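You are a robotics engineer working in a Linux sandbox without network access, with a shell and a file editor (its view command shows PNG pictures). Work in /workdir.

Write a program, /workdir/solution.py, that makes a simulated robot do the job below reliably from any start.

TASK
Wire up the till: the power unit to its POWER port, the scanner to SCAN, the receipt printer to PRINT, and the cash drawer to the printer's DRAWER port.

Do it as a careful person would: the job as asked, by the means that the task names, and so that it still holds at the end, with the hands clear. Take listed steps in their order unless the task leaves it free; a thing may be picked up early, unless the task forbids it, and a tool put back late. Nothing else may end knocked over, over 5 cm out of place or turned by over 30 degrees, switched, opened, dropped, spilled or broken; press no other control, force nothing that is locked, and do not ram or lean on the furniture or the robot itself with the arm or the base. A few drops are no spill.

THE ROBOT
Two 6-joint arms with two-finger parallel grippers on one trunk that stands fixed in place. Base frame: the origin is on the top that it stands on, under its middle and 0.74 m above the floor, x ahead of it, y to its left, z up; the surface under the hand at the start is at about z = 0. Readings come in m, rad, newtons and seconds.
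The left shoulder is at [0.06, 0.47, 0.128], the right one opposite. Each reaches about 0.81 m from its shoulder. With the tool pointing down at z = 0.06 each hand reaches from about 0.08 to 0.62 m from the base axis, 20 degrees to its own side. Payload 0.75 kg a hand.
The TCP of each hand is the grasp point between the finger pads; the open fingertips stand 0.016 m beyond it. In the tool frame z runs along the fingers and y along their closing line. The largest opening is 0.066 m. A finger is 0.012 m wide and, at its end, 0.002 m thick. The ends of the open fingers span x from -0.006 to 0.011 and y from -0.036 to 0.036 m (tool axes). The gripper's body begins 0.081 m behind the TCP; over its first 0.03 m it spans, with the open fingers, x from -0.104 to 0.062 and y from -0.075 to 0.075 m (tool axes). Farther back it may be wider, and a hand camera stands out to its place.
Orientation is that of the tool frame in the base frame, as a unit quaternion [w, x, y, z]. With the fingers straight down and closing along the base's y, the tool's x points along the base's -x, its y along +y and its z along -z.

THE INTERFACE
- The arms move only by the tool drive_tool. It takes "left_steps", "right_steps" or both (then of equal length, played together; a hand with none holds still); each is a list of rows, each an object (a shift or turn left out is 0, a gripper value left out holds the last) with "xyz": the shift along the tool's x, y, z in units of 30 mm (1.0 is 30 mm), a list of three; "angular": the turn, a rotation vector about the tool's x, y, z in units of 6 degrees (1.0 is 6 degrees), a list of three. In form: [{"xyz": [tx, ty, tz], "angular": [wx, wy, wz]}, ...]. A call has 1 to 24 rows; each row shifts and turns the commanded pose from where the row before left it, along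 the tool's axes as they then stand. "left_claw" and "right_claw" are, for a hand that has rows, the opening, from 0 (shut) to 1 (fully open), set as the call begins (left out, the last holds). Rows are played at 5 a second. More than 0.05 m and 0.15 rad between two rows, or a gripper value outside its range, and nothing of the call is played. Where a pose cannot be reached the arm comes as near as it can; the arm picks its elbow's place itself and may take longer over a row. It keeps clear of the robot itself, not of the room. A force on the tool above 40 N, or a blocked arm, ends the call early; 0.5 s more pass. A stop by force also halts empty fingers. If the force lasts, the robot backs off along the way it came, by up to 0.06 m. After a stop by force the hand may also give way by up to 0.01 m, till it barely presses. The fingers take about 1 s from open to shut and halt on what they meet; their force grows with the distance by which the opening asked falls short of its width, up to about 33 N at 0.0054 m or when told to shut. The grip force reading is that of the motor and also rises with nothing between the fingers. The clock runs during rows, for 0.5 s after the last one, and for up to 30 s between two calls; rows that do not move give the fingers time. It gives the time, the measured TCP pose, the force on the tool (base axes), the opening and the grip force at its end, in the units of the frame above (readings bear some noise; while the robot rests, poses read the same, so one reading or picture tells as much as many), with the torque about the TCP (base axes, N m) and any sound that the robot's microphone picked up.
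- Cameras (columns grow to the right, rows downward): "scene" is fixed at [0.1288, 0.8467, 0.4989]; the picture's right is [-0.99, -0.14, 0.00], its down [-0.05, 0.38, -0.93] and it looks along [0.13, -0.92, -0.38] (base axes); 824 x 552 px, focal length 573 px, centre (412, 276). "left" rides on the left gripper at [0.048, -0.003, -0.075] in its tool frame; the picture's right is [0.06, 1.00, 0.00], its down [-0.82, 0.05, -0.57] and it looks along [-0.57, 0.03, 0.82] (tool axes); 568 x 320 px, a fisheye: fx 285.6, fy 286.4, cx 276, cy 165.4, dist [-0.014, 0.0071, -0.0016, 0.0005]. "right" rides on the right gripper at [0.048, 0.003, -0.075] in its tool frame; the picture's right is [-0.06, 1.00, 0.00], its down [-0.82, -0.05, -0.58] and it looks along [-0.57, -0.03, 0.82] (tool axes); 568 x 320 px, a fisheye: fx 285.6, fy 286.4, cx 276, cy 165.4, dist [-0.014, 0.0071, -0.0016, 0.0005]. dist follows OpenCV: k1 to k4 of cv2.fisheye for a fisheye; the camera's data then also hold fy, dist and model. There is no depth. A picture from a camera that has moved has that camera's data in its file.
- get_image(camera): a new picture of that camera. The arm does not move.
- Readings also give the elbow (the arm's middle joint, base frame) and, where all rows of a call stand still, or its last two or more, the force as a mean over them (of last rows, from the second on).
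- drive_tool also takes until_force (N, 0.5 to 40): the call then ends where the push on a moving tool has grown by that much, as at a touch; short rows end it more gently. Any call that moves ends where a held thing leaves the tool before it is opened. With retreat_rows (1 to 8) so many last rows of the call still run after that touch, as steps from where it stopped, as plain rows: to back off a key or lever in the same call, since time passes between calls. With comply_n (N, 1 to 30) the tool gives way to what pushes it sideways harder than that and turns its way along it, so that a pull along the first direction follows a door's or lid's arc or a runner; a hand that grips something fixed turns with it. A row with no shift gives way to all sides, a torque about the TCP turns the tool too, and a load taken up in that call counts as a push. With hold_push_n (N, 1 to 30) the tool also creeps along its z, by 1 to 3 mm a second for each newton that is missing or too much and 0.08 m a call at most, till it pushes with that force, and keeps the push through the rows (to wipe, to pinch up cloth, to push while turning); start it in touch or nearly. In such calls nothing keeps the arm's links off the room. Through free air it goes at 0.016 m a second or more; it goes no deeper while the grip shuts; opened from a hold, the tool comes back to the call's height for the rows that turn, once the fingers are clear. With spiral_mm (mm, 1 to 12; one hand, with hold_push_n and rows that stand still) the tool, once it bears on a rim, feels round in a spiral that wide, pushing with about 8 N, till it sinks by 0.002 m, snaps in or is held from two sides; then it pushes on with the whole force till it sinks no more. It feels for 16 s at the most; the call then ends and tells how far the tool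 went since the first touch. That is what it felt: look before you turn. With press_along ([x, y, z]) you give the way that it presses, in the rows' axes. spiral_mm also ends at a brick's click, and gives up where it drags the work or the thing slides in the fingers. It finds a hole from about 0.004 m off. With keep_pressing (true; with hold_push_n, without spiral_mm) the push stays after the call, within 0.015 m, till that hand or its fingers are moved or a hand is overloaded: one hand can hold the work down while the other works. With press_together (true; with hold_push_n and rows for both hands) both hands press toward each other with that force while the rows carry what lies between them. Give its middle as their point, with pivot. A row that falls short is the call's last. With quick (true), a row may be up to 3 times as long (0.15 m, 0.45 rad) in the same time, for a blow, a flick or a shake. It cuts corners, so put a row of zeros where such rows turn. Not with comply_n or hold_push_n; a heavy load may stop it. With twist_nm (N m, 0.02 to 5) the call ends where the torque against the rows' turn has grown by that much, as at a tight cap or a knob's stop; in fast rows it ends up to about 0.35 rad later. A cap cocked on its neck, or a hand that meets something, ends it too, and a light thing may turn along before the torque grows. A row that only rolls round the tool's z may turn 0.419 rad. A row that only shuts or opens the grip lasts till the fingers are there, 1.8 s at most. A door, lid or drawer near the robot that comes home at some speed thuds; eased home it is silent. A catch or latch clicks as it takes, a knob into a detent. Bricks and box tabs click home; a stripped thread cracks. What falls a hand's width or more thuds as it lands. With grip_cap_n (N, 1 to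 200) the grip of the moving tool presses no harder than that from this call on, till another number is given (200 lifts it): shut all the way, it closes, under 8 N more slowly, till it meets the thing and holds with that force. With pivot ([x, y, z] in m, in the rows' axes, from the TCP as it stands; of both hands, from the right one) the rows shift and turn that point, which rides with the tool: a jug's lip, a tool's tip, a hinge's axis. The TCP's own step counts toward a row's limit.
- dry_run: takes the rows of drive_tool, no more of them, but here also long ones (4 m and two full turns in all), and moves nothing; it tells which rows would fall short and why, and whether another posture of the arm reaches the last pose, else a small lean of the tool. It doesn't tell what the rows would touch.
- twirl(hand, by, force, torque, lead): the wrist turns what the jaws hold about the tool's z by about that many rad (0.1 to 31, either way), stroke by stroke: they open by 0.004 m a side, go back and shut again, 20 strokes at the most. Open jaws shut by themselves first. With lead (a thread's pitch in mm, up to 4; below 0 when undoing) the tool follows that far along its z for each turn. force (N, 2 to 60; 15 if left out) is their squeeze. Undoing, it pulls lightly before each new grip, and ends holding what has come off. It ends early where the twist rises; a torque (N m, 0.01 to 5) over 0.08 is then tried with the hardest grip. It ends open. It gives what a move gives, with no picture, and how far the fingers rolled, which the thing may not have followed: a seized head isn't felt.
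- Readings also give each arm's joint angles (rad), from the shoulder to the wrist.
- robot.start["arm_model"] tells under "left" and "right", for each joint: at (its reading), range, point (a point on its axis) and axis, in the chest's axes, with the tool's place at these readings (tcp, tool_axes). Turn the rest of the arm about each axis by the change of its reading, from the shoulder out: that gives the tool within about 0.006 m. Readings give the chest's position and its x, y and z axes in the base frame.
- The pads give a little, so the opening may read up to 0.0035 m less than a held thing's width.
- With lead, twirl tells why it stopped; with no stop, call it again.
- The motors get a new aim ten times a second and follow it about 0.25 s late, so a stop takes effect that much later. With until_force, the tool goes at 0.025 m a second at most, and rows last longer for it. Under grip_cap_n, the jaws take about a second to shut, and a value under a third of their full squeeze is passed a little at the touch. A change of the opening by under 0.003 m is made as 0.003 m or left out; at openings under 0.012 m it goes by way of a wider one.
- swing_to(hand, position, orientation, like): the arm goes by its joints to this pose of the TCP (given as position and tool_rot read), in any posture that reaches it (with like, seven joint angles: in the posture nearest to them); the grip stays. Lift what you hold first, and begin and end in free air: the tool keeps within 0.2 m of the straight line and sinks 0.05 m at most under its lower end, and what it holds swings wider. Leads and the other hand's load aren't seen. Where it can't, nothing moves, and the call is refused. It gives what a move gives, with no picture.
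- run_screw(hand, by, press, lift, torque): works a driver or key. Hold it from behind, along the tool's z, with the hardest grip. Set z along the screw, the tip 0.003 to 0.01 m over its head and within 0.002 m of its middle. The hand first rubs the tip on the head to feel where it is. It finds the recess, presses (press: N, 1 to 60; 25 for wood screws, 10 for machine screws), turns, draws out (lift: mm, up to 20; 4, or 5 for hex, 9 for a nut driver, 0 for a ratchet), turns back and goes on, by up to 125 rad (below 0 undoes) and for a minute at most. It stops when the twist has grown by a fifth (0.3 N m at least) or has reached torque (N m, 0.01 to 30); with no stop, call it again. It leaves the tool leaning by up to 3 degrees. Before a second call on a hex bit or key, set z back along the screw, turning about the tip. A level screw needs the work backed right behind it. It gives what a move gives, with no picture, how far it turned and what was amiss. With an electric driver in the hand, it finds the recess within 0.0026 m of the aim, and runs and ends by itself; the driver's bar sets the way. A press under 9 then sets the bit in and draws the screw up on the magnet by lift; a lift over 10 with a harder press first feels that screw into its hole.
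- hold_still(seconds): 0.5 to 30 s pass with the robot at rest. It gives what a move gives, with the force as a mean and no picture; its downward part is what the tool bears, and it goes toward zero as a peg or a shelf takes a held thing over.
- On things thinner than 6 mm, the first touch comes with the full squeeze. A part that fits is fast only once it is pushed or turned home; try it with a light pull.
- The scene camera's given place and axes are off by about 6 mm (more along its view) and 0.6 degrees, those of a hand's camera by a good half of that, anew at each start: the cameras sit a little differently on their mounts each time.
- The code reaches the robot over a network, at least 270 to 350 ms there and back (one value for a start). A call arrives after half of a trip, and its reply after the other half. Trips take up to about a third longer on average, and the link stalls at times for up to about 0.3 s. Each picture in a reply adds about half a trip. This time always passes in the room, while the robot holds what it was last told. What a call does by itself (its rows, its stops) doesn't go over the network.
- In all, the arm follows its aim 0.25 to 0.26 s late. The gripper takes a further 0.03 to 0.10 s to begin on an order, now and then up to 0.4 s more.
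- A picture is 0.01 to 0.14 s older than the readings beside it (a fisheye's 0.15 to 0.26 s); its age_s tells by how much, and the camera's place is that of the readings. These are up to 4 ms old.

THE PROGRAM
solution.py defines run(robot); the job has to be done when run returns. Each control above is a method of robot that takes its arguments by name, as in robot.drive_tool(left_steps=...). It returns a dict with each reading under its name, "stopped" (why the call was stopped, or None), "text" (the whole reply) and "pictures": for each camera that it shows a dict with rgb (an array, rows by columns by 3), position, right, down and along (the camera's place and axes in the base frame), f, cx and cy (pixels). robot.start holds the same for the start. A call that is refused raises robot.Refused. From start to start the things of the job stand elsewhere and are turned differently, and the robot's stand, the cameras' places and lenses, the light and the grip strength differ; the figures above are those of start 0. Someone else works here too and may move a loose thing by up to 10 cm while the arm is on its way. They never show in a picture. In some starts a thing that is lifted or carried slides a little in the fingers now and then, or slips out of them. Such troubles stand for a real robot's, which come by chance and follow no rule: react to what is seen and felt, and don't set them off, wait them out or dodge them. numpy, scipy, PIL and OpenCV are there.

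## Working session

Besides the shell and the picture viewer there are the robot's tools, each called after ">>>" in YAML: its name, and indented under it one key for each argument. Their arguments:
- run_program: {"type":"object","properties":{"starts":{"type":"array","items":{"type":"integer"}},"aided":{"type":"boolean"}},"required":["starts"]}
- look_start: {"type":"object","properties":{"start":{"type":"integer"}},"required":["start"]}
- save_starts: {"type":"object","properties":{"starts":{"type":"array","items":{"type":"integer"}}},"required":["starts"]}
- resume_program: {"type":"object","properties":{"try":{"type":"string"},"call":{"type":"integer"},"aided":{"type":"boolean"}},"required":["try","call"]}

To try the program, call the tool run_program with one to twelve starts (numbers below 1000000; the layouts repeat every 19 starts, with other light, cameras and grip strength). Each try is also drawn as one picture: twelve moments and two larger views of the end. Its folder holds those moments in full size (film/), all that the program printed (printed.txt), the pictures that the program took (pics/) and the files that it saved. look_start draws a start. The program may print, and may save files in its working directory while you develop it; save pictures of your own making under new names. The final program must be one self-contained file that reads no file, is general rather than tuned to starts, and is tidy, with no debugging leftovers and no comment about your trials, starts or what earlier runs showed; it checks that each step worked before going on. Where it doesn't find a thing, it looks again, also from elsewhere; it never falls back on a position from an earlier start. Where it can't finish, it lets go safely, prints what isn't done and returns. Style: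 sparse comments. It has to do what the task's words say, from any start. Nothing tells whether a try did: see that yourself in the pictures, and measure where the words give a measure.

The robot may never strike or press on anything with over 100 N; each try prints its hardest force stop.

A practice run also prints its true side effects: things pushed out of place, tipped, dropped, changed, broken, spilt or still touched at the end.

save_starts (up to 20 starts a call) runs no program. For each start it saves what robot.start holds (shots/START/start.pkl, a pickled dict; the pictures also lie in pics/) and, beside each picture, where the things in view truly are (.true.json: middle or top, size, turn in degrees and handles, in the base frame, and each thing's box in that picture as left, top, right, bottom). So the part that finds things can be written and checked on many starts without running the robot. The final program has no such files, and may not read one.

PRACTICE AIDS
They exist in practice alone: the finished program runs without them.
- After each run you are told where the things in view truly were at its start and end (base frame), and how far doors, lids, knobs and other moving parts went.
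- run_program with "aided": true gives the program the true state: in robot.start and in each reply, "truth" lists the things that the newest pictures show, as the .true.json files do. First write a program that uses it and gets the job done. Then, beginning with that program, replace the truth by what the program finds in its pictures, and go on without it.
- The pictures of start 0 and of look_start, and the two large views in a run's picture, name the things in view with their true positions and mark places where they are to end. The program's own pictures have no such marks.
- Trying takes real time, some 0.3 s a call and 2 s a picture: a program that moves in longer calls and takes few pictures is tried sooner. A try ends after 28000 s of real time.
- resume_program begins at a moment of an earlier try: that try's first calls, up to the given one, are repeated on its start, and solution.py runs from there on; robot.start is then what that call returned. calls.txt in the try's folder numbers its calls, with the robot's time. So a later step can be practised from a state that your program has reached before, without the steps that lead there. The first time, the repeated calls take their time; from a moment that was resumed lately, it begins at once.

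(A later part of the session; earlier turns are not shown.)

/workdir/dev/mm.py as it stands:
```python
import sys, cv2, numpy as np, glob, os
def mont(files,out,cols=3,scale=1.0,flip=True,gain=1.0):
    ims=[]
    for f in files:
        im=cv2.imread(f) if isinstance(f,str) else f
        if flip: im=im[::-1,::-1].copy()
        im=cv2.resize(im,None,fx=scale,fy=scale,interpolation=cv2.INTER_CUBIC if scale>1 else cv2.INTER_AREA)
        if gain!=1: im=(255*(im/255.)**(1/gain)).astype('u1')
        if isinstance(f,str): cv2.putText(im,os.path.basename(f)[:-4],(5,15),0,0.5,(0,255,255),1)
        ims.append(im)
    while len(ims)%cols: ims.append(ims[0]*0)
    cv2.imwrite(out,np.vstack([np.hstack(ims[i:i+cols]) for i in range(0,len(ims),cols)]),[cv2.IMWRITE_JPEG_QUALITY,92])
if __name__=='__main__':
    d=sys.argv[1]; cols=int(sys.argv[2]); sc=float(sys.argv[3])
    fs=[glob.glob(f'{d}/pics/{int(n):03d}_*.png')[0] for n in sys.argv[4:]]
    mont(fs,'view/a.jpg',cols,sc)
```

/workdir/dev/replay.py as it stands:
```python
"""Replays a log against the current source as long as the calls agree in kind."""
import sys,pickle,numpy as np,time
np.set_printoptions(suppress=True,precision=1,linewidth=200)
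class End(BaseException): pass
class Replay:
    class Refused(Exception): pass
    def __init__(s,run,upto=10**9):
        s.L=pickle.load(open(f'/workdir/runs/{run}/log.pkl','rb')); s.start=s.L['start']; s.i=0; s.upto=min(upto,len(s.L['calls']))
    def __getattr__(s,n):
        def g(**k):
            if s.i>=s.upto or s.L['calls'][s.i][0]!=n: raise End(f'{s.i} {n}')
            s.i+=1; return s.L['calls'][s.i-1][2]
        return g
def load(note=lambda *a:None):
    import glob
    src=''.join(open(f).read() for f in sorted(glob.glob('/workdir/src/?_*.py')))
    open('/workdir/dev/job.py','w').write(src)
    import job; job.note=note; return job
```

```bash
cd /workdir; cat src/a_geom.py src/c_plug.py
```

```text
"""Wires up the till with two arms, guided by the hand cameras. Lengths in m unless marked."""
import functools
import itertools

import cv2
import numpy as np
from numpy.linalg import inv, norm
from scipy.spatial.transform import Rotation

# ---------------------------------------------------------------- geometry


def rot(axis, angle):
    c, s = np.cos(angle), np.sin(angle)
    i, j = (axis + 1) % 3, (axis + 2) % 3
    R = np.eye(3)
    R[i, i], R[i, j], R[j, i], R[j, j] = c, -s, s, c
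    return R


def frame(R=np.eye(3), p=(0, 0, 0)):
    M = np.eye(4)
    M[:3, :3], M[:3, 3] = R, p
    return M


def shift(x=0.0, y=0.0, z=0.0):
    return frame(p=(x, y, z))


def apply(M, points):
    return np.asarray(points, float) @ M[:3, :3].T + M[:3, 3]


def from_vector(v):
    return frame(cv2.Rodrigues(np.array(v[3:6], float))[0], v[:3])


def to_vector(M):
    return np.r_[M[:3, 3], Rotation.from_matrix(M[:3, :3]).as_rotvec()]


def tool_pose(x, y, z, yaw=0.0, tilt=0.0, lean=0.0):
    """Fingers down, then tilted towards the heading `yaw` and leant about it (degrees)."""
    R = rot(2, np.radians(yaw)) @ rot(0, np.radians(lean)) @ rot(1, -np.radians(tilt))
    return frame(R @ np.diag([-1.0, 1, -1]), (x, y, z))


def tool_numbers(M):
    yaw, lean, tilt = Rotation.from_matrix(M[:3, :3] @ np.diag([-1.0, 1, -1])).as_euler('ZXY', degrees=True)
    return np.r_[M[:3, 3], yaw, -tilt, lean]


def heading(M):
    return np.degrees(np.arctan2(M[1, 0], M[0, 0]))


def wrap(degrees):
    return (degrees + 180) % 360 - 180


def jacobian(f, v, step=1e-6):
    r = f(v)
    return r, np.stack([(f(v + step * e) - r) / step for e in np.eye(len(v))], -1)


# ---------------------------------------------------------------- pictures


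def camera_pose(pic):
    u, _, v = np.linalg.svd(np.array([pic['right'], pic['down'], pic['along']]).T)
    return frame(u @ v, pic['position'])


def project(pic, X):
    r = np.hypot(X[..., 0], X[..., 1]) + 1e-12
    t = np.arctan2(r, X[..., 2])
    k, t2 = pic['dist'], t * t
    s = t * (1 + t2 * (k[0] + t2 * (k[1] + t2 * (k[2] + t2 * k[3])))) / r
    return np.stack([pic['cx'] + pic['f'] * s * X[..., 0], pic['cy'] + pic['fy'] * s * X[..., 1]], -1)


def sample(image, uv, how=cv2.INTER_LINEAR):
    uv = uv.astype('f4')
    return cv2.remap(image, uv[..., 0], uv[..., 1], how)


def blur(image, sigma):
    return cv2.GaussianBlur(image, (0, 0), sigma)


# ---------------------------------------------------------------- plugs
# Plug frame: origin in the middle of the body, x towards the tip, z up.
BODY, ROUNDING = np.array([0.030, 0.017, 0.015]), 0.003
TIP = {'red': 0.010, 'blue': 0.010, 'black': 0.010, 'yellow': 0.014}
LYING, CABLE = BODY[2] / 2, 0.002
HULL = np.array([np.array(corner) * (BODY / 2 - ROUNDING + ROUNDING * (rot(2, a) @ rot(1, -b))[:, 0])
                 for corner in itertools.product((1, -1), repeat=3)
                 for a, b in itertools.product(np.linspace(0, np.pi / 2, 5), repeat=2)])
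BOX = HULL[::6]
STEM = BOX * (0.6, 0.3, 0.33) - (0.022, 0, 0)
NOSE = BOX * (0.4, 0.85, 0.5) + (0.02, 0, 0)


def likeness(rgb, colour):
    """From 0 to 1, in a picture balanced so that the counter is grey at 170."""
    r, g, b = np.moveaxis(rgb + 4.0, -1, 0)
    total = r + g + b
    if colour == 'red':
        return np.clip(((r - np.maximum(g, b)) / total - 0.05) / 0.13, 0, 1)
    if colour == 'yellow':
        return np.clip(((np.minimum(r, g) - b) / total - 0.06) / 0.11, 0, 1)
    if colour == 'blue':
        return np.clip(((b - r) / total - 0.09) / 0.13, 0, 1)
    return np.clip(np.log(480 / total) / 1.5, 0, 1) * np.clip(2.5 - np.ptp(rgb, axis=-1) / (total / 3 + 30) / 0.2, 0, 1)


def silhouette(pic, M, *solids):
    """The pixels that convex solids cover, given in the frame M."""
    mask = np.zeros(pic['gray'].shape, 'u1')
    for points in solids:
        X = apply(inv(pic['camera']) @ M, points)
        if X[:, 2].min() > 0.02:
            cv2.fillConvexPoly(mask, cv2.convexHull(project(pic, X).round().astype('i4')), 1)
    return mask


def lead_cover(pic, colour):
    """How far each pixel shows a lead of this colour; shadows and tints do not count."""
    return np.clip((likeness(pic['balanced'], colour).astype('f4') - 0.55) / 0.2, 0, 1)


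def finger_outline(side, gap):
    """Corners of a finger as the hand's camera sees it, in tool axes."""
    corners = np.array([(-22.4, 5.3, -45), (-0.6, -0.7, 15), (9.5, -0.6, 15), (20.9, 25.3, -42)]) / 1000
    return (corners + [0, gap / 2, 0]) * [1, side, 1]


def finger_mask(pic, camera_in_tool, gap):
    v, u = np.indices(pic['gray'].shape)
    mask = (np.hypot(u - pic['cx'], v - pic['cy']) > 1.07 * pic['f']).astype('u1')
    for side in (1, -1):
        root = np.array([(0.0183, gap / 2 + 0.0194, -0.029), (0.027, gap / 2 + 0.032, -0.045), (0.03, 0.1, -0.06), (-0.04, 0.1, -0.1)])
        corners = np.vstack([finger_outline(side, gap)[:3], root * [1, side, 1]])
        border = np.vstack([np.linspace(a, b, 12) for a, b in zip(corners, np.roll(corners, -1, 0))])
        cv2.fillPoly(mask, [project(pic, apply(inv(camera_in_tool), border)).round().astype('i4')], 1)
    return cv2.dilate(mask, np.ones((5, 5), 'u1'))


def with_normals(pic, M, points, tangents):
    uv = project(pic, apply(M, points))
    t = project(pic, apply(M, points + 0.05 * tangents)) - uv
    return uv, t[:, ::-1] * [1, -1] / (norm(t, axis=1, keepdims=True) + 1e-12)


def plug_outline(pic, M, hull=HULL, step=0.0012):
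    """Points on the silhouette of a plug at M in the camera's frame, their pixels and outward normals."""
    distance = norm(M[:3, 3])
    view = M[:3, 3] / distance
    across = np.cross([0, 1, 0], view)
    X = apply(M, hull)
    flat = X @ np.c_[across, np.cross(view, across)] / norm(across) / (X @ view)[:, None] * distance
    ring = cv2.convexHull(flat.astype('f4'), returnPoints=False)[:, 0]
    ring = np.r_[ring, ring[0]]
    length = np.r_[0, np.cumsum(norm(np.diff(flat[ring], axis=0), axis=1))]
    before, points, after = (np.stack([np.interp((np.arange(0, length[-1], step) + d) % length[-1], length, v)
                                       for v in hull[ring].T], -1) for d in (-step / 3, 0, step / 3))
    uv, normals = with_normals(pic, M, points, after - before)
    normals *= np.sign(((uv - uv.mean(0)) * normals).sum(1))[:, None]
    stem = project(pic, apply(M, np.outer(np.linspace(-0.014, -0.045, 14), [1, 0, 0])))
    keep = norm(uv[:, None] - stem, axis=-1).min(1) > 0.0048 * pic['f'] / distance
    keep &= (sample(pic['free'], uv[None], cv2.INTER_NEAREST)[0] > 0)
    return points[keep], uv[keep], normals[keep]


def find_edges(image, uv, normals, reach, colour):
    """Where the colour ends along each normal, and how surely."""
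    t = np.arange(-reach - 3, reach + 3.01, 0.5)
    along = normals[:, ::-1] * [-1, 1]
    profile = sum(sample(image, (uv + k * along)[:, None] + t[:, None] * normals[:, None]) for k in (-1, 0, 1)) / 3
    like = likeness(profile, colour)
    score = (norm(profile[:, 8:-4] - profile[:, 4:-8], axis=-1) * like[:, 2:-10]
             * np.clip(like[:, 2:-10] - like[:, 10:-2], 0, 1) * np.exp(-0.5 * (t[6:-6] / (reach + 1)) ** 2))
    i, k = np.arange(len(uv)), score.argmax(1)
    window = profile[i[:, None], k[:, None] + np.arange(2, 11)]
    step = window[:, 0] - window[:, -1]
    contrast = norm(step, axis=1)
    inside = np.clip(np.einsum('nkc,nc->nk', window - window[:, -1:], step) / (contrast[:, None] ** 2 + 1e-6), 0, 1)
    edges = uv + (t[k + 2] + 0.5 * (inside.sum(1) - 0.5))[:, None] * normals
    return edges, (score[i, k] > 5) * np.clip(contrast / 50, 0, 1)


def fit_outline(pic, guess, sigma, outline, colour, reaches):
    """Moves a thing (pose in the camera's frame) onto its edges: (pose, length of the outline that fits, share)."""
    prior, v = np.array(sigma, float) ** -2, np.zeros(6)
    for reach in reaches:
        points, uv, normals = outline(pic, guess @ from_vector(v))
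        if len(points) < 8:
            return guess, 0, 0.0
        edges, sure = find_edges(pic['balanced'], uv, normals, reach, colour)

        def misses(v):
            return ((project(pic, apply(guess @ from_vector(v), points)) - edges) * normals).sum(1)

        for _ in range(3):
            r, J = jacobian(misses, v)
            w = sure / (1 + (r / (0.3 * reach)) ** 2) ** 2 / (0.4 * reach) ** 2
            v = v - np.linalg.solve(J.T * w @ J + np.diag(prior), J.T * w @ r + prior * v)
    good = (abs(misses(v)) < 1) & (sure > 0.2)
    return guess @ from_vector(v), int(good.sum()), good.mean()


def from_above(pic, xs, ys, z):
    """Pixels of a level grid, and which of them the camera sees well."""
    X, Y = np.meshgrid(xs, ys, indexing='ij')
    points = np.stack([X, Y, np.full_like(X, z)], -1)
    uv = project(pic, apply(inv(pic['camera']), points))
    distance = norm(points - pic['camera'][:3, 3], axis=-1)
    return uv, (sample(pic['free'], uv, cv2.INTER_NEAREST) > 0) & (distance < min(0.5, 2.6 * pic['camera'][2, 3]))


def stem_contrast(pic, like, M):
    """How clearly the strain relief stands out behind a plug at M; None if it is hidden."""
    X = inv(pic['camera']) @ M
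    axis = apply(X, np.outer(np.linspace(-0.020, -0.030, 8), [1, 0, 0]))
    across = np.cross(X[:3, 0], X[:3, 3])
    uv = project(pic, axis + np.array([0, -0.0058, 0.0058])[:, None, None] * across / norm(across))
    seen = sample(pic['free'], uv, cv2.INTER_NEAREST).all(0)
    middle, left, right = sample(like, uv)[:, seen]
    return np.mean(middle - 0.7 * np.minimum(left, right) - 0.3 * np.maximum(left, right)) if seen.sum() > 2 else None


def best_cover(pic, like, place):
    """The lying plug near `place` whose body and strain relief cover the colour best: (overlap, pose)."""
    to_camera = inv(pic['camera'])
    centre = apply(to_camera, place)
    pixel = norm(centre) / pic['f']
    half, play = int(0.036 / pixel), int(0.008 / pixel)
    corner = project(pic, centre).round() - half
    grid = corner - play + np.stack(np.meshgrid(*[np.arange(2 * (half + play) + 1)] * 2), -1)
    free = sample(pic['free'], grid, cv2.INTER_NEAREST).astype('f4')
    seen = sample(like, grid, cv2.INTER_NEAREST) * free
    tries = []
    for angle in np.radians(np.arange(0, 360, 10)):
        M = frame(rot(2, angle), place)
        body, stem, tip = parts = np.zeros((3, 2 * half + 1, 2 * half + 1), 'u1')
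        for part, points in zip(parts, (BOX, STEM, NOSE)):
            uv = project(pic, apply(to_camera @ M, points)) - corner
            cv2.fillConvexPoly(part, cv2.convexHull((16 * uv).astype('i4')), 1, 8, 4)
        wide = int(0.004 / pixel) * 2 + 1
        rim = cv2.dilate(body, np.ones((wide, wide), 'u1')) > (body | stem | tip)
        inside, tail, outside = (np.divide(*(cv2.matchTemplate(image, part.astype('f4'), cv2.TM_CCORR) + floor for image, floor
                                             in ((seen, 0), (free, 0.1 * part.sum() + 1)))) for part in (body, stem > body, rim))
        score = inside + 0.4 * tail - outside
        r, c = np.unravel_index(score.argmax(), score.shape)
        tries.append((score[r, c], M, (c - play, r - play)))
    overlap, M, offset = max(tries, key=lambda t: t[0])
    rates = jacobian(lambda v: project(pic, apply(to_camera, place + np.r_[v, 0])), np.zeros(2))[1]
    return overlap, shift(*np.linalg.solve(rates, offset)) @ M


def fit_lying(pic, colour, guess):
    """A plug that lies flat, askew on a cable or on its side about at `guess`: its pose, and the share of its outline that fits."""
    fits = []
    for on_side, roll in ((0, 0), (1, 0), (0, 0.3), (0, -0.3)):
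        start = frame(rot(2, np.radians(heading(guess))) @ rot(0, roll), (*guess[:2, 3], BODY[2 - on_side] / 2 + 0.01 * abs(roll)))
        outline = functools.partial(plug_outline, hull=HULL[:, (0, 1 + on_side, 2 - on_side)])
        sigma = (0.004, 0.004, 0.002, 0.2, 0.15, 0.2) if roll else (0.004, 0.004, 0.002, 0.03, 0.05, 0.2)
        M, count, share = fit_outline(pic, inv(pic['camera']) @ start, sigma, outline, colour, (5, 3, 2, 2))
        fits.append((pic['camera'] @ M, share * min(1, count / 35) - 0.15 * bool(fits)))
        if fits[0][1] > 0.85:
            break
    return max(fits, key=lambda fit: fit[1])


def find_plugs(pic, colour, front, expected=None):
    """The plugs of a colour that lie in view before the devices; an expected one may be less distinct."""
    xs, ys = np.arange(-0.06, front, 0.0015), np.arange(-0.62, 0.62, 0.0015)
    like = likeness(pic['balanced'], colour).astype('f4')
    uv, seen = from_above(pic, xs, ys, LYING)
    places, plugs = [], []
    for level in (0.75, 0.6, 0.42) if colour == 'black' else (0.5,):
        depth = 0.0015 * cv2.distanceTransform(((sample(like, uv) > level) & seen).astype('u1'), cv2.DIST_L2, 5)
        count, labels, stats, middles = cv2.connectedComponentsWithStats((depth > 0.0058).astype('u1'))
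        places += [np.array([xs[0] + 0.0015 * middles[k, 1], ys[0] + 0.0015 * middles[k, 0], LYING]) for k in range(1, count)
                   if stats[k, 2:4].max() < 35 and depth[labels == k].max() < 0.018]
    for k, place in enumerate(places + ([] if expected is None else [np.r_[expected[:2, 3], LYING]])):
        if any(norm(M[:3, 3] - place) < 0.014 for M in plugs):
            continue
        overlap, guess = best_cover(pic, like, place)
        if overlap < 0.35:
            continue
        M = fit_lying(pic, colour, guess)[0]
        M = max(M, M @ frame(rot(2, np.pi)), key=lambda P: stem_contrast(pic, like, P) or 0.2)
        M, share = fit_lying(pic, colour, M)
        stem = stem_contrast(pic, like, M)
        if share > (0.58 if k < len(places) else 0.4) and (stem or 0) > 0.28 and all(norm(P[:3, 3] - M[:3, 3]) > 0.014 for P in plugs):
            plugs.append(M)
    return plugs
```

```bash
cd /workdir; cat src/b_face.py
```

```text
# ---------------------------------------------------------------- the devices' faces
# Row frame: origin at the SCAN port, x into the devices, y to the left, z up.


def arc(x, y, a, b, start, end):
    t = np.radians(np.linspace(start, end, 13))
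    return list(zip(x + a * np.cos(t), y + b * np.sin(t)))


CAP = 688
GLYPHS = {
    ' ': (278, []),
    'A': (722, [[(75, 0), (345, CAP), (377, CAP), (647, 0)], [(190, 230), (532, 230)]]),
    'C': (722, [arc(378, 344, 265, 296, 32, 328)]),
    'D': (722, [[(140, 55), (140, 633)] + arc(340, 344, 268, 289, 90, -90) + [(140, 55)]]),
    'E': (667, [[(560, 633), (140, 633), (140, 55), (570, 55)], [(140, 350), (525, 350)]]),
    'H': (722, [[(140, 0), (140, CAP)], [(583, 0), (583, CAP)], [(140, 355), (583, 355)]]),
    'I': (278, [[(139, 0), (139, CAP)]]),
    'K': (722, [[(140, 0), (140, CAP)], [(590, CAP), (200, 300)], [(340, 390), (630, 0)]]),
    'L': (611, [[(140, CAP), (140, 55), (520, 55)]]),
    'N': (722, [[(130, 0), (130, CAP), (170, CAP), (555, 0), (590, 0), (590, CAP)]]),
    'O': (778, [arc(389, 344, 275, 296, 0, 180) + arc(389, 344, 275, 296, 180, 360)]),
    'P': (667, [[(140, 0), (140, 633)] + arc(380, 465, 180, 168, 90, -90) + [(140, 297)]]),
    'R': (722, [[(140, 0), (140, 633)] + arc(410, 475, 185, 158, 90, -90) + [(140, 317)], [(400, 317), (610, 0)]]),
    'S': (667, [arc(333, 500, 205, 143, 15, 250) + arc(333, 195, 222, 150, 70, -165)]),
    'T': (611, [[(305, 0), (305, 633)], [(70, 633), (540, 633)]]),
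    'U': (722, [[(132, CAP)] + arc(361, 270, 229, 222, 180, 360) + [(590, CAP)]]),
    'W': (944, [[(70, CAP), (255, 0), (472, CAP), (690, 0), (874, CAP)]]),
}

# In mm: place along the row, hole (height 0: round), dark housing, labels (text, y, z, width).
PORTS = {
    'OUT': (310, (6.5, 0), True, [('OUT', 0, 16, 25), ('POWER UNIT', 0, 32, 66)]),
    'SCANNER': (195, (13.5, 6), False, [('DATA', 0, 16, 32.6), ('SCANNER', 0, 32, 60.3)]),
    'POWER': (70, (6.5, 0), True, [('POWER', 0, 16, 41.8)]),
    'SCAN': (0, (13.5, 6), True, [('SCAN', 0, 16, 33.1), ('TILL', 0, 36.3, 32.8)]),
    'PRINT': (-70, (13.5, 6), True, [('PRINT', 0, 16, 41.6)]),
    'PRINTER': (-177, (13.5, 6), False, [('DATA', 0, 16, 32.6), ('RECEIPT PRINTER', -33, 48, 106.9)]),
    'DRAWER': (-243, (13, 9.5), False, [('DRAWER', 0, 16, 49.4)]),
    'LOCK': (-375, (13, 9.5), True, [('LOCK', 0, 16, 33.3), ('CASH DRAWER', -30, 36, 88.4)]),
}
PORT_HEIGHT = 0.032
PLATE = (28.2, 20)
LEFT, RIGHT, TOP, BOTTOM, GRAIN = 55, -90, 60, -20, 0.5


@functools.lru_cache(None)
def drawing(port):
    """The expected look of the face round a port, and its cells (y, z, half width, half height)."""
    _, (width, height), dark, labels = PORTS[port]
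    s = 4 / GRAIN
    image, cells = np.zeros((int((TOP - BOTTOM) * s), int((LEFT - RIGHT) * s)), 'u1'), []

    def pixel(y, z):
        return np.round(16 * (np.stack([LEFT - np.asarray(y), TOP - np.asarray(z)], -1) * s - 0.5)).astype('i4')

    def box(w, h, value):
        y, z = np.array([[1, 1, -1, -1], [1, -1, -1, 1]]) * [[w / 2 - 0.5 / s], [h / 2 - 0.5 / s]]
        cv2.fillConvexPoly(image, pixel(y, z), value, 8, 4)

    for text, y, z, w in labels:
        unit = w / sum(GLYPHS[c][0] for c in text)
        h, y, ink = CAP * unit, y + w / 2, np.zeros_like(image)
        for advance, strokes in map(GLYPHS.get, text):
            for stroke in map(np.array, strokes):
                line = pixel(y - stroke[:, 0] * unit, z + stroke[:, 1] * unit - h / 2)
                cv2.polylines(ink, [line], False, 255, round(122 * unit * s), 8, 4)
            if strokes:
                cells.append((y - advance * unit / 2, z, max(advance * unit / 2 + 1, 4), h / 2 + 1.5))
            y -= advance * unit
        band = slice(round((TOP - z - h / 2) * s), round((TOP - z + h / 2) * s))
        image[band] |= ink[band]
    if dark:
        box(*PLATE, 255)
        cells += [(a * PLATE[0] / 2, b * (PLATE[1] / 2 - 1), 4.5, 4.5) for a in (1, -1) for b in (1, -1)]
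        cells.append((0, PLATE[1] / 2, 6, 3.5))
    if height:
        box(width, height, 0 if dark else 255)
    else:
        cv2.circle(image, pixel(0, 0), int(16 * (width / 2 * s - 0.5)), 0 if dark else 255, -1, 8, 4)
    cells.append((0, 0, width / 2 + 3, (height or width) / 2 + 3))
    image = cv2.resize(image.astype('f4') / 255, None, fx=0.25, fy=0.25, interpolation=cv2.INTER_AREA)
    return (image if dark else 1 - image), cells


def head_on(pic, camera, x, ys, zs):
    """The picture as seen head-on in the upright plane at x, dithered so that no part is blank."""
    Y, Z = np.meshgrid(ys, zs)
    uv = project(pic, apply(inv(camera), np.stack([np.full_like(Y, x), Y, Z], -1)))
    dither = np.random.default_rng(0).uniform(-0.5, 0.5, Y.shape).astype('f4')
    return sample(pic['gray'], uv, cv2.INTER_CUBIC) + dither


def correlate(image, pattern):
    return np.clip(np.nan_to_num(cv2.matchTemplate(image, pattern, cv2.TM_CCOEFF_NORMED)), -1, 1)


def match_cells(pic, camera, port, pad):
    """Finds a port's letters and corners within `pad` mm: (point, ray, weight matrix) for each."""
    origin = np.array([0, PORTS[port][0], 0]) / 1000
    seen = apply(inv(camera), origin)
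    distance = norm(seen)
    if seen[2] < 0.41 * distance or distance > 0.42:
        return []
    pattern, cells = drawing(port)
    pixel = 1000 * distance / pic['f']
    pattern = blur(pattern, 0.9 * pixel / GRAIN / np.sqrt(max(-camera[0, 3] / distance, 0.3)))
    n, k = int(pad / GRAIN), int(2 / GRAIN)
    ys = LEFT - GRAIN * (np.arange(-n, pattern.shape[1] + n) + 0.5)
    zs = TOP - GRAIN * (np.arange(-n, pattern.shape[0] + n) + 0.5)
    image = head_on(pic, camera, 0, origin[1] + ys / 1000, zs / 1000)
    maps = []
    for y, z, a, b in cells:
        c0, c1, r0, r1 = (int(v / GRAIN) for v in (LEFT - y - a, LEFT - y + a, TOP - z - b, TOP - z + b))
        maps.append(correlate(image[r0:r1 + 2 * n, c0:c1 + 2 * n], pattern[r0:r1, c0:c1]))
    votes = blur((np.clip(2 * np.array(maps) - 1, 0, 1) ** 2).sum(0), 1.0)
    if votes.max() < (1.6 if pad > 5 else 0.8):
        return []
    r0, c0 = np.maximum(np.array(np.unravel_index(votes.argmax(), votes.shape)) - k, 0)
    found = []
    for (y, z, _, _), scores in zip(cells, maps):
        w = scores[r0:r0 + 2 * k + 1, c0:c0 + 2 * k + 1]
        i, j = np.unravel_index(w.argmax(), w.shape)
        if w[i, j] < 0.78 or not (0 < i < w.shape[0] - 1 and 0 < j < w.shape[1] - 1):
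            continue
        w = w[i - 1:i + 2, j - 1:j + 2]
        cross = (w[2, 0] + w[0, 2] - w[2, 2] - w[0, 0]) / 4
        curve = np.array([[2 * w[1, 1] - w[1, 2] - w[1, 0], cross], [cross, 2 * w[1, 1] - w[2, 1] - w[0, 1]]])
        if np.linalg.eigvalsh(curve)[0] < 1e-3:
            continue
        off = np.clip(inv(curve) @ [w[1, 2] - w[1, 0], w[2, 1] - w[0, 1]] / 2, -1, 1) + [c0 + j - n, r0 + i - n]
        point = origin + np.array([0, y, z]) / 1000
        ray = apply(inv(camera), point - np.r_[0, off] * GRAIN / 1000)
        spread = 0.02 * GRAIN ** 2 * (1.01 - w[1, 1]) * inv(curve) + (0.06 ** 2 + (0.12 * pixel) ** 2) * np.eye(2)
        found.append((point, ray, 1000 * np.linalg.cholesky(inv(spread)).T))
    return found


def locate_camera(pic, guess, pad, sigma):
    """The camera's pose in the row frame: (pose, information from the picture, good cells) or None."""
    prior, v = np.repeat(sigma, 3) ** -2.0, np.zeros(6)
    for pad, slack in ((pad, 4), (4, 1), (2.5, 1)):
        found = [m for port in PORTS for m in match_cells(pic, guess @ from_vector(v), port, pad)]
        if len(found) < 4:
            return None
        points, rays, weights = map(np.array, zip(*found))

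        def misses(v):
            camera = guess @ from_vector(v)
            d = rays @ camera[:3, :3].T
            hits = camera[:3, 3] - d * camera[0, 3] / d[:, :1]
            return np.einsum('nij,nj->ni', weights, (hits - points)[:, 1:]) / slack

        for _ in range(12):
            r, J = jacobian(misses, v)
            size = norm(r, axis=1)
            w = 1 / (1 + (size / max(2.0, 1.2 * np.median(size))) ** 2)
            information = np.einsum('n,nia,nib->ab', w, J, J)
            v = v - np.linalg.solve(information + np.diag(prior), np.einsum('n,nia,ni->a', w, J, r) + prior * v)
    return guess @ from_vector(v), information, int(np.sum(size < 3))


def search_till(pic, camera):
    """Like locate_camera, but knowing only the camera's rough pose in the base frame."""
    def sharpen(image):
        return blur(image, 0.9) - blur(image, 2.5)

    parts = []
    for port in ('POWER', 'SCAN', 'PRINT'):
        pattern = sharpen(cv2.resize(drawing(port)[0], None, fx=GRAIN, fy=GRAIN, interpolation=cv2.INTER_AREA))
        for z, a, b in [(round(z), round(w / 2 + 3), 7) for _, _, z, w in PORTS[port][3]] + [(0, 17, 12)]:
            parts.append((pattern[TOP - z - b:TOP - z + b, LEFT - a:LEFT + a], 100 + PORTS[port][0] + a, z + b))
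    (x, y, z), depth = camera[:3, 3], 0.25
    flat = head_on(pic, camera, x + depth, y + 0.3 - np.arange(600) / 1000, z + 0.1 - np.arange(600) / 1000)
    guesses = []
    for scale in np.exp(np.arange(*np.log([(0.25 - x) / depth, (0.47 - x) / depth]), 0.05)):
        for roll in np.radians((-6, -3, 0, 3, 6)):
            A = scale * rot(2, -roll)[:2, :2]
            image = sharpen(cv2.warpAffine(flat, np.c_[A, [300, 120 - 1000 * z] - A @ [300, 100]], (600, 150)))
            votes = np.zeros((200, 800), 'f4')
            for pattern, c, r in parts:
                m = np.maximum(correlate(image, pattern) - 0.45, 0) ** 2
                votes[r:r + m.shape[0], c:c + m.shape[1]] += cv2.dilate(m, np.ones((5, 7)))
            r, c = np.unravel_index(votes.argmax(), votes.shape)
            place = (-scale * depth, (c - 400) / 1000, z - 0.12 + r / 1000)
            guesses.append((votes[r, c], frame(rot(0, -roll) @ camera[:3, :3], place)))
    guesses.sort(key=lambda g: -g[0])
    fits = [locate_camera(pic, guess, 8, (0.03, 0.07)) for _, guess in guesses[:4]]
    return max(filter(None, fits), key=lambda fit: fit[2], default=None)
```

```bash
cd /workdir/dev; cat nt.sh; sh nt.sh 027_start79 330 480 'face\|held\|tip\|press' 260; cat pv.py; cat data.py; cat hook.py
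```

```text
# nt.sh RUN from to [exclude pattern]
awk -v a=$2 -v b=$3 '{n=substr($1,2)+0; if(n>=a&&n<=b)print}' /workdir/runs/$1/notes.txt | grep -v "learn\|calib\|${4:-face\|held}" | sed 's/  */ /g' | cut -c1-${5:-170}
[332] slid [ -0.8 0. -1. 17.9 233. -2.3] 35
[361] home PRINTER [-0.4 -0.3 -0.6 1. 15.4 -2.1] 62 0.9254
[363] options [(17.2, 'l', [0.158, 0.137], 89, 'DRAWER'), (10.0, 'r', [0.158, 0.137], 89, 'DRAWER'), (18.2, 'l', [0.143, -0.309], -89, 'LOCK'), (2.4, 'r', [0.143, -0.309], -89, 'LOCK')]
[367] grasp yellow LOCK right [ 143.8 -312.1 4.5] -91.81 0.7831 [-91.8 24. 0. ]
[370] hover [ -1. 0.3 2.3 -10.7 4.7 -3.4] 1
[373] descent [ 0.3 1. -0.3] [-0.2 0.3 1.7]
[374] gap 0.0157
[376] hold 30 0 0.0157
[397] home LOCK [-1.5 0. -0.3 1.2 10.9 -5.7] 67 1
[398] TROUBLE no plug is home in LOCK
[400] options [(17.5, 'l', [0.158, 0.078], 87, 'DRAWER'), (10.1, 'r', [0.158, 0.078], 87, 'DRAWER'), (18.4, 'l', [0.277, -0.303], 1, 'LOCK'), (12.6, 'r', [0.277, -0.303], 1, 'LOCK')]
[402] grasp yellow DRAWER right [159.3 78. 5.7] 88.63 1.98 [88.6 32. 0. ]
[405] hover [ 4.5 -0.3 1.6 -18.8 -23.1 -3.7] 0.5968
[408] descent [ 0. -0.1 -0. ] [-0.7 -5.3 1.1]
[409] gap 0.0157
[411] hold 10 0 0.0157
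[411] TROUBLE the fingers do not hold the plug alone and squarely
[416] options [(20.4, 'l', [0.157, 0.08], 87, 'DRAWER'), (13.7, 'r', [0.157, 0.08], 87, 'DRAWER'), (18.4, 'l', [0.277, -0.304], 1, 'LOCK'), (12.6, 'r', [0.277, -0.304], 1, 'LOCK')]
[421] grasp yellow LOCK right [ 270. -295.6 11.1] 0.04947 0.6201 [ 0. 32. 0.]
[426] hover [ -2.2 -1.4 -3.7 -313.2 74.2 -160.2] 0.06429
[426] TROUBLE the plug has moved
[428] options [(20.4, 'l', [0.157, 0.08], 88, 'DRAWER'), (13.7, 'r', [0.157, 0.08], 88, 'DRAWER'), (18.4, 'l', [0.277, -0.304], 2, 'LOCK'), (12.6, 'r', [0.277, -0.304], 2, 'LOCK')]
[433] grasp yellow LOCK right [ 266.8 -295.8 10.7] -0.5344 0.007939 [-0.5 32. 0. ]
[438] hover [ -1.4 1.2 -3.2 213.2 53.6 -135.7] 0.1004
[438] TROUBLE the plug has moved
[440] options [(20.4, 'l', [0.157, 0.08], 87, 'DRAWER'), (13.7, 'r', [0.157, 0.08], 87, 'DRAWER'), (18.4, 'l', [0.277, -0.304], 1, 'LOCK'), (12.6, 'r', [0.277, -0.304], 1, 'LOCK')]
[445] grasp yellow LOCK right [ 266.9 -295.7 10.7] -0.4777 0.00793 [-0.5 32. 0. ]
[450] hover [ -3. -0.8 -3.8 -282.7 62.6 -128.3] 0.08615
[450] TROUBLE the plug has moved
[452] options [(20.4, 'l', [0.156, 0.08], 87, 'DRAWER'), (13.7, 'r', [0.156, 0.08], 87, 'DRAWER'), (18.4, 'l', [0.277, -0.304], 0, 'LOCK'), (12.6, 'r', [0.277, -0.304], 0, 'LOCK')]
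[457] grasp yellow LOCK right [ 267.4 -295.6 10.7] 0.3988 0.01865 [ 0.4 32. 0. ]
[462] hover [ -1.5 -0.9 -3.5 -262.3 45.4 -165. ] 0.0875
[462] TROUBLE the plug has moved
[464] options [(21.0, 'l', [0.157, 0.08], 88, 'DRAWER'), (13.8, 'r', [0.157, 0.08], 88, 'DRAWER'), (18.3, 'l', [0.277, -0.303], 1, 'LOCK'), (12.5, 'r', [0.277, -0.303], 1, 'LOCK')]
[469] grasp yellow LOCK right [ 267. -295.9 10.7] -0.007749 0.04476 [-0. 32. -0.]
[474] hover [ -1.4 -0.5 -3.6 -253. 38.2 -150.3] 0.06429
[474] TROUBLE the plug has moved
"""pv.py RUN cols scale call..."""
import sys,glob,pickle,cv2,numpy as np; sys.path.insert(0,'/workdir/dev')
from mm import mont
L=pickle.load(open(f'/workdir/runs/{sys.argv[1]}/log.pkl','rb')); ims=[]
for a in sys.argv[4:]:
    lo,hi=(a.split('-')*2)[:2]
    for i in range(int(lo),int(hi)+1):
        if i<=len(L['calls']) and L['calls'][i-1][0]=='get_image':
            for nm,p in L['calls'][i-1][2]['pictures'].items():
                im=p['rgb'][::-1,::-1,::-1].copy(); cv2.putText(im,f'{i} {nm}',(5,15),0,.55,(0,255,255),1); ims.append(im)
mont(ims,'/workdir/view/a.jpg',int(sys.argv[2]),float(sys.argv[3]),flip=False)
import sys,os,pickle,glob; sys.path.insert(0,'/workdir/dev')
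from replay import *
import hook,cv2
J=load()
def states(run):
    L=pickle.load(open(f'/workdir/runs/{run}/log.pkl','rb'))
    if 'states' not in L:
        from log import Log
        t=open(f'/workdir/runs/{run}/solution.py').read(); G0={}; exec(t[:t.index('\nimport sys,time')],G0)
        G={'note':lambda *a:None}; exec(G0['SOURCE'],G); R=Log(Replay(run)); hook.attach(G,lambda:R)
        try: G['run'](R)
        except End as e: print('end',e)
        L['states']=R.states; pickle.dump(L,open(f'/workdir/runs/{run}/log.pkl','wb'))
    return L
def picture(L,i):
    s=L['states'][i]; r=L['calls'][i-1][2]; pic=dict(r['pictures'][s['arm']]); pic.update(camera=s['camera'],q=s['q'])
    pic['gray']=pic['rgb'][...,:2].astype('f4').mean(-1); pic['free']=1-J.finger_mask(pic,s['eye'],s['gap'])
    w=s['white'] if s['white'] is not None else np.percentile(pic['rgb'],85,axis=(0,1))
    pic['balanced']=J.blur(pic['rgb']*(170/w).astype('f4'),0.6); pic['truth']=r.get('truth'); return pic,s
def draw(pic,Ms,scale=3,centre=None,half=70):
    im=np.clip(pic['balanced'][...,::-1],0,255).astype('u1'); im=(255*(im/255)**.6).astype('u1'); im=cv2.resize(im,None,fx=scale,fy=scale,interpolation=cv2.INTER_CUBIC)
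    for M,c in Ms:
        _,uv,_=J.plug_outline(pic,J.inv(pic['camera'])@M)
        for p in uv: cv2.circle(im,tuple(((p+.5)*scale).astype(int).tolist()),1,c,-1)
    if centre is not None:
        u=(J.project(pic,J.apply(J.inv(pic['camera']),centre))+.5)*scale
        im=cv2.getRectSubPix(im,(2*half*scale,2*half*scale),tuple(map(float,u)))
    return im[::-1,::-1].copy()
class Fake:
    class Refused(Exception): pass
    def __init__(s,st): s.start=st
    def dry_run(s,**k): return {'text':''}
def job_at(run,call):
    L=states(run); job=J.Job(Fake(L['start']))
    r=next(c[2] for c in L['calls'][:call][::-1] if c[0]=='drive_tool')
    for a in job.arms: a.read(r); a.aim=a.q.copy()
    for i,s in L['states'].items():
        if i>call: break
        a=getattr(job,s['arm']); a.errors=s['errors']; a.held=s['held']; job.row=s['row']; job.seated=s['seated']
        if s['held'] is not None: job.pictures=[]
        elif s['caller']=='scan': job.pictures.append(picture(L,i)[0])
    job.pictures=job.pictures[-4:]
    for pic in job.pictures: pic['plugs']={c:J.find_plugs(pic,c,job.row[0,3]-.003) for c in J.TIP}
    return job,L
import numpy as np
def attach(G,get):
    look=G['Rig'].look
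    def wrapped(self,arm):
        pic=look(self,arm); R=get()
        R.states[len(R.calls)]=dict(arm=arm.name,q=pic['q'],camera=pic['camera'],gap=arm.gap,eye=arm.camera_in_tool(),row=self.row.copy(),white=self.whites.get(arm),
            held=None if arm.held is None else arm.held.copy(),errors=arm.errors.copy(),mount=arm.mount,seated=dict(self.seated),caller=__import__('sys')._getframe(1).f_code.co_name)
        return pic
    G['Rig'].look=wrapped
```

```bash
cd /workdir; rm -rf runs/027*/pics; grep -h " home " runs/02[347]*/notes.txt | sed 's/\[ */[/g; s/  */ /g' | awk '{p=$3; x=$4; gsub(/\[/,"",x); print p, x}' | python3 -c "
import sys,collections,numpy as np
d=collections.defaultdict(list)
for l in sys.stdin:
    p,x=l.split(); d[p].append(float(x))
for p,v in d.items(): print(p,len(v),np.round(np.percentile(v,[0,5,25,50,75,95,100]),1), sorted(v)[:4])
"; cd dev; sh nt.sh 027_start79 376 398 'face\|held' 200; sh nt.sh 027_start79 400 412 'face' 260; python3 pv.py 027_start79 3 0.8 397-417
```

```text
[376] hold 30 0 0.0157
[382] tip [-21.4 -1.4 -0.3 -6.8 -20.4 -4.2]
[384] tip [-11.8 0.1 0.1 0.1 -0.2 2.3]
[386] tip [-4.3 0. -0.1 1.4 -0.2 0.6]
[387] tip [-1.6 -0.7 -0.4 -0.1 -0.7 0.1]
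[388] press 0 [ 4.4 -0.1 -0.9] [-4.9 -1.9 1. ] False
[389] press 6 [ 5.7 0.4 -0.8] [-7.1 -0.7 -0.1] False
[390] press 11 [ 8.3 0.3 -0.6] [-9.3 0. -4.2] False
[391] press 16 [ 9.2 0.3 -0.7] [-14.8 1.3 -3.5] False
[392] press 20 [13.8 -0. -0.4] [-12.7 4.6 -10.9] True
[397] home LOCK [-1.5 0. -0.3 1.2 10.9 -5.7] 67 1
[398] TROUBLE no plug is home in LOCK
[400] options [(17.5, 'l', [0.158, 0.078], 87, 'DRAWER'), (10.1, 'r', [0.158, 0.078], 87, 'DRAWER'), (18.4, 'l', [0.277, -0.303], 1, 'LOCK'), (12.6, 'r', [0.277, -0.303], 1, 'LOCK')]
[402] grasp yellow DRAWER right [159.3 78. 5.7] 88.63 1.98 [88.6 32. 0. ]
[405] hover [ 4.5 -0.3 1.6 -18.8 -23.1 -3.7] 0.5968
[408] descent [ 0. -0.1 -0. ] [-0.7 -5.3 1.1]
[409] gap 0.0157
[411] held False 0.0157 wide [ 0.7 -0. 0.6 6.7 165.8 -1.2] 17 0.6296 near [-0.1 0.1 -0.3 1.1 0.9 -0.2] 10 0
[411] hold 10 0 0.0157
[411] TROUBLE the fingers do not hold the plug alone and squarelyTraceback (most recent call last):
  File "<string>", line 5, in <module>
    p,x=l.split(); d[p].append(float(x))
                               ~~~~~^^^
ValueError: could not convert string to float: 'plug'
```

View /workdir/view/a.jpg

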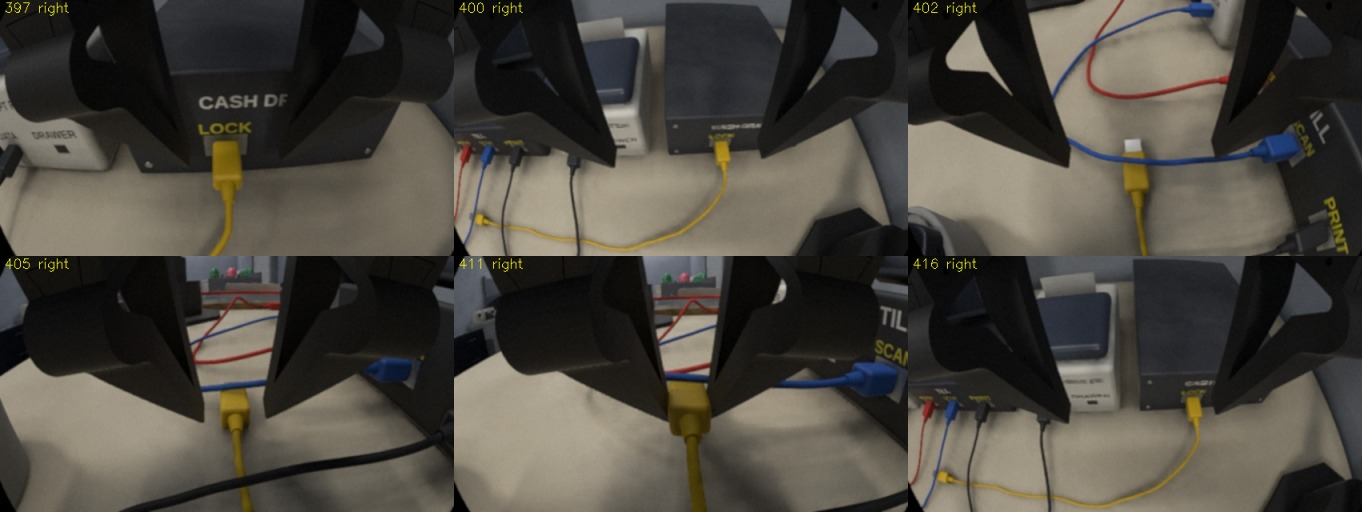

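```bash
cd /workdir; grep -h "\] home " runs/02[347]*/notes.txt | sed 's/\[ */[/g; s/  */ /g' | awk '{p=$3; x=$4; gsub(/\[/,"",x); print p, x}' | python3 -c "
import sys,collections,numpy as np
d=collections.defaultdict(list)
for l in sys.stdin:
    p,x=l.split(); d[p].append(float(x))
for p,v in d.items(): print(p,len(v),np.round(np.percentile(v,[0,5,25,50,75,95,100]),1), sorted(v)[:4])
"; cd dev; for a in 66:207 69:278 71:233 72:293 72:339; do r=${a%:*}; c=${a#*:}; echo == $a; sh nt.sh 027_start$r $((c-12)) $((c+1)) 'face' 200; done; cat hv.py; python3 hv.py 027_start66:207 027_start69:278 027_start71:233 027_start72:293 027_start72:339 027_start79:411
```

```text
OUT 50 [-1.4 -1.2 -0.5 -0.2 -0.1  0.1  0.3] [-1.4, -1.2, -1.2, -1.1]
POWER 48 [-0.7 -0.6 -0.3 -0.2 -0.1  0.1  0.1] [-0.7, -0.6, -0.6, -0.6]
SCANNER 54 [-7.9 -5.8 -0.4 -0.2 -0.   0.   0.3] [-7.9, -7.5, -5.8, -5.8]
SCAN 48 [-1.1 -0.7 -0.2 -0.1 -0.1  0.1  0.2] [-1.1, -1.1, -0.8, -0.5]
PRINT 47 [-10.3  -3.   -0.4  -0.2   0.1   0.2   0.2] [-10.3, -6.2, -3.6, -1.5]
PRINTER 79 [-10.5  -8.8  -5.4  -0.5   0.    0.2   0.5] [-10.5, -10.5, -10.3, -9.7]
LOCK 52 [-7.  -0.5 -0.2  0.   0.   0.1  0.2] [-7.0, -1.5, -0.5, -0.5]
DRAWER 37 [-4.1 -0.3 -0.1  0.   0.1  0.2  0.3] [-4.1, -0.4, -0.3, -0.2]
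== 66:207
[197] grasp black PRINT left [211.4 104.4 6. ] 101.5 1.622 [101.5 32. 0. ]
[200] hover [ 1.9 -0.3 -0.1 -7.2 -38.5 7.2] 0.8615
[203] descent [-1.1 -1.5 1.4] [ 2.9 -6. -0.7]
[204] descent [-0.9 0.2 0.2] [ 1.5 -4.3 -1.4]
[205] gap 0.0158
[207] held False 0.0158 wide [-0.1 -0.3 0.6 -0.5 17. 1.3] 28 0.7179 near [ 0.1 -0.3 0.4 0.2 6. 0.2] 28 0
[207] hold 28 0.1893 0.0158
[207] TROUBLE the fingers do not hold the plug alone and squarely
== 69:278
[266] options [(17.0, 'l', [0.301, 0.002], 104, 'DRAWER'), (8.7, 'r', [0.301, 0.002], 104, 'DRAWER'), (22.0, 'l', [0.348, -0.444], -84, 'LOCK'), (8.0, 'r', [0.348, -0.444], -84, 'LOCK')]
[269] grasp yellow LOCK right [ 346.6 -443.8 2.1] -86.57 2.78 [-86.6 24. 16. ]
[272] hover [ 0.2 1.7 2.8 3.9 14.7 1.6] 1
[275] descent [0.7 0.7 0.5] [0.1 0.6 3.1]
[276] gap 0.0167
[278] held False 0.0167 wide [ 0.4 -0.5 1.1 -22.1 -8.1 2. ] 24 0.6667 near [ 0.6 -0.3 0.7 -2.1 -0.7 0.3] 23 0
[278] hold 23 0 0.0167
[278] TROUBLE the fingers do not hold the plug alone and squarely
== 71:233
[222] options [(16.6, 'l', [0.086, -0.282], -95, 'PRINTER'), (4.4, 'r', [0.086, -0.282], -95, 'PRINTER')]
[224] grasp black PRINTER right [ 86.2 -282.1 5.7] -94.83 1 [-94.8 32. -8. ]
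[227] hover [ 0.9 -0.9 1.2 -46.1 -58.1 -11.9] 0.9242
[230] descent [ 0.9 0.6 -1.2] [0.1 0.2 1.9]
[231] gap 0.0162
[233] held False 0.0161 wide [ -0.6 0.3 -0.1 -14.6 235.8 2.4] 17 0.5667 near [ 0.3 0.3 1.1 0.1 4.1 -0. ] 16 0
[233] hold 16 0 0.0161
[233] TROUBLE the fingers do not hold the plug alone and squarely
== 72:293
[282] options [(16.3, 'l', [0.248, 0.041], 104, 'DRAWER'), (7.8, 'r', [0.248, 0.041], 104, 'DRAWER')]
[284] grasp yellow DRAWER right [250.4 45.1 6.9] 100.6 3.567 [100.6 32. -0. ]
[287] hover [ 1. 0.1 0.2 1.4 -22.3 -1.7] 0.7188
[290] descent [ 0. -0.1 0.7] [-2.1 -6.5 2. ]
[291] gap 0.0159
[293] held False 0.0159 wide [ 0.2 -0.5 0.3 -3.7 -13. 0.1] 29 0.7632 near [-0.2 -0.5 0.7 -0.6 0.7 0.2] 30 0
[293] hold 30 0.416 0.0159
[293] TROUBLE the fingers do not hold the plug alone and squarely
== 72:339
[329] grasp yellow DRAWER right [249.1 49.4 6.5] 89.72 5.911 [101.7 32. 0. ]
[329] detour 4.968
[332] hover [ 0.4 0.1 1. 11. -16.3 10.5] 0.6094
[335] descent [ 1. -0.3 1.5] [-2.3 -3.7 2. ]
[336] descent [1. 0.8 0.3] [-2.6 -5.2 2. ]
[337] gap 0.0159
[339] held False 0.0158 wide [-0. -0.3 0.6 -3.6 -2.1 0.4] 21 0.6774 near [ 0.1 -0.3 0.5 -0.7 -3.1 0.1] 21 0
[339] hold 21 0.4601 0.0158
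[339] TROUBLE the fingers do not hold the plug alone and squarely
"""hv.py run:call ... : the held plug with the estimate after that look."""
from data import *
from mm import mont
ims=[]
for a in sys.argv[1:]:
    run,i=a.split(':'); i=int(i); run=run if '_' in run else '017_start'+run; L=states(run); pic,s=picture(L,i)
    P=s['camera']@J.inv(s['eye'])@s['held']
    im=draw(pic,[(P,(0,255,0))],3,J.apply(P,(-.008,0,0)),62); cv2.putText(im,a,(2,14),0,.5,(0,255,255),1); ims.append(im)
mont(ims,'../view/a.jpg',5,1,flip=False)
```

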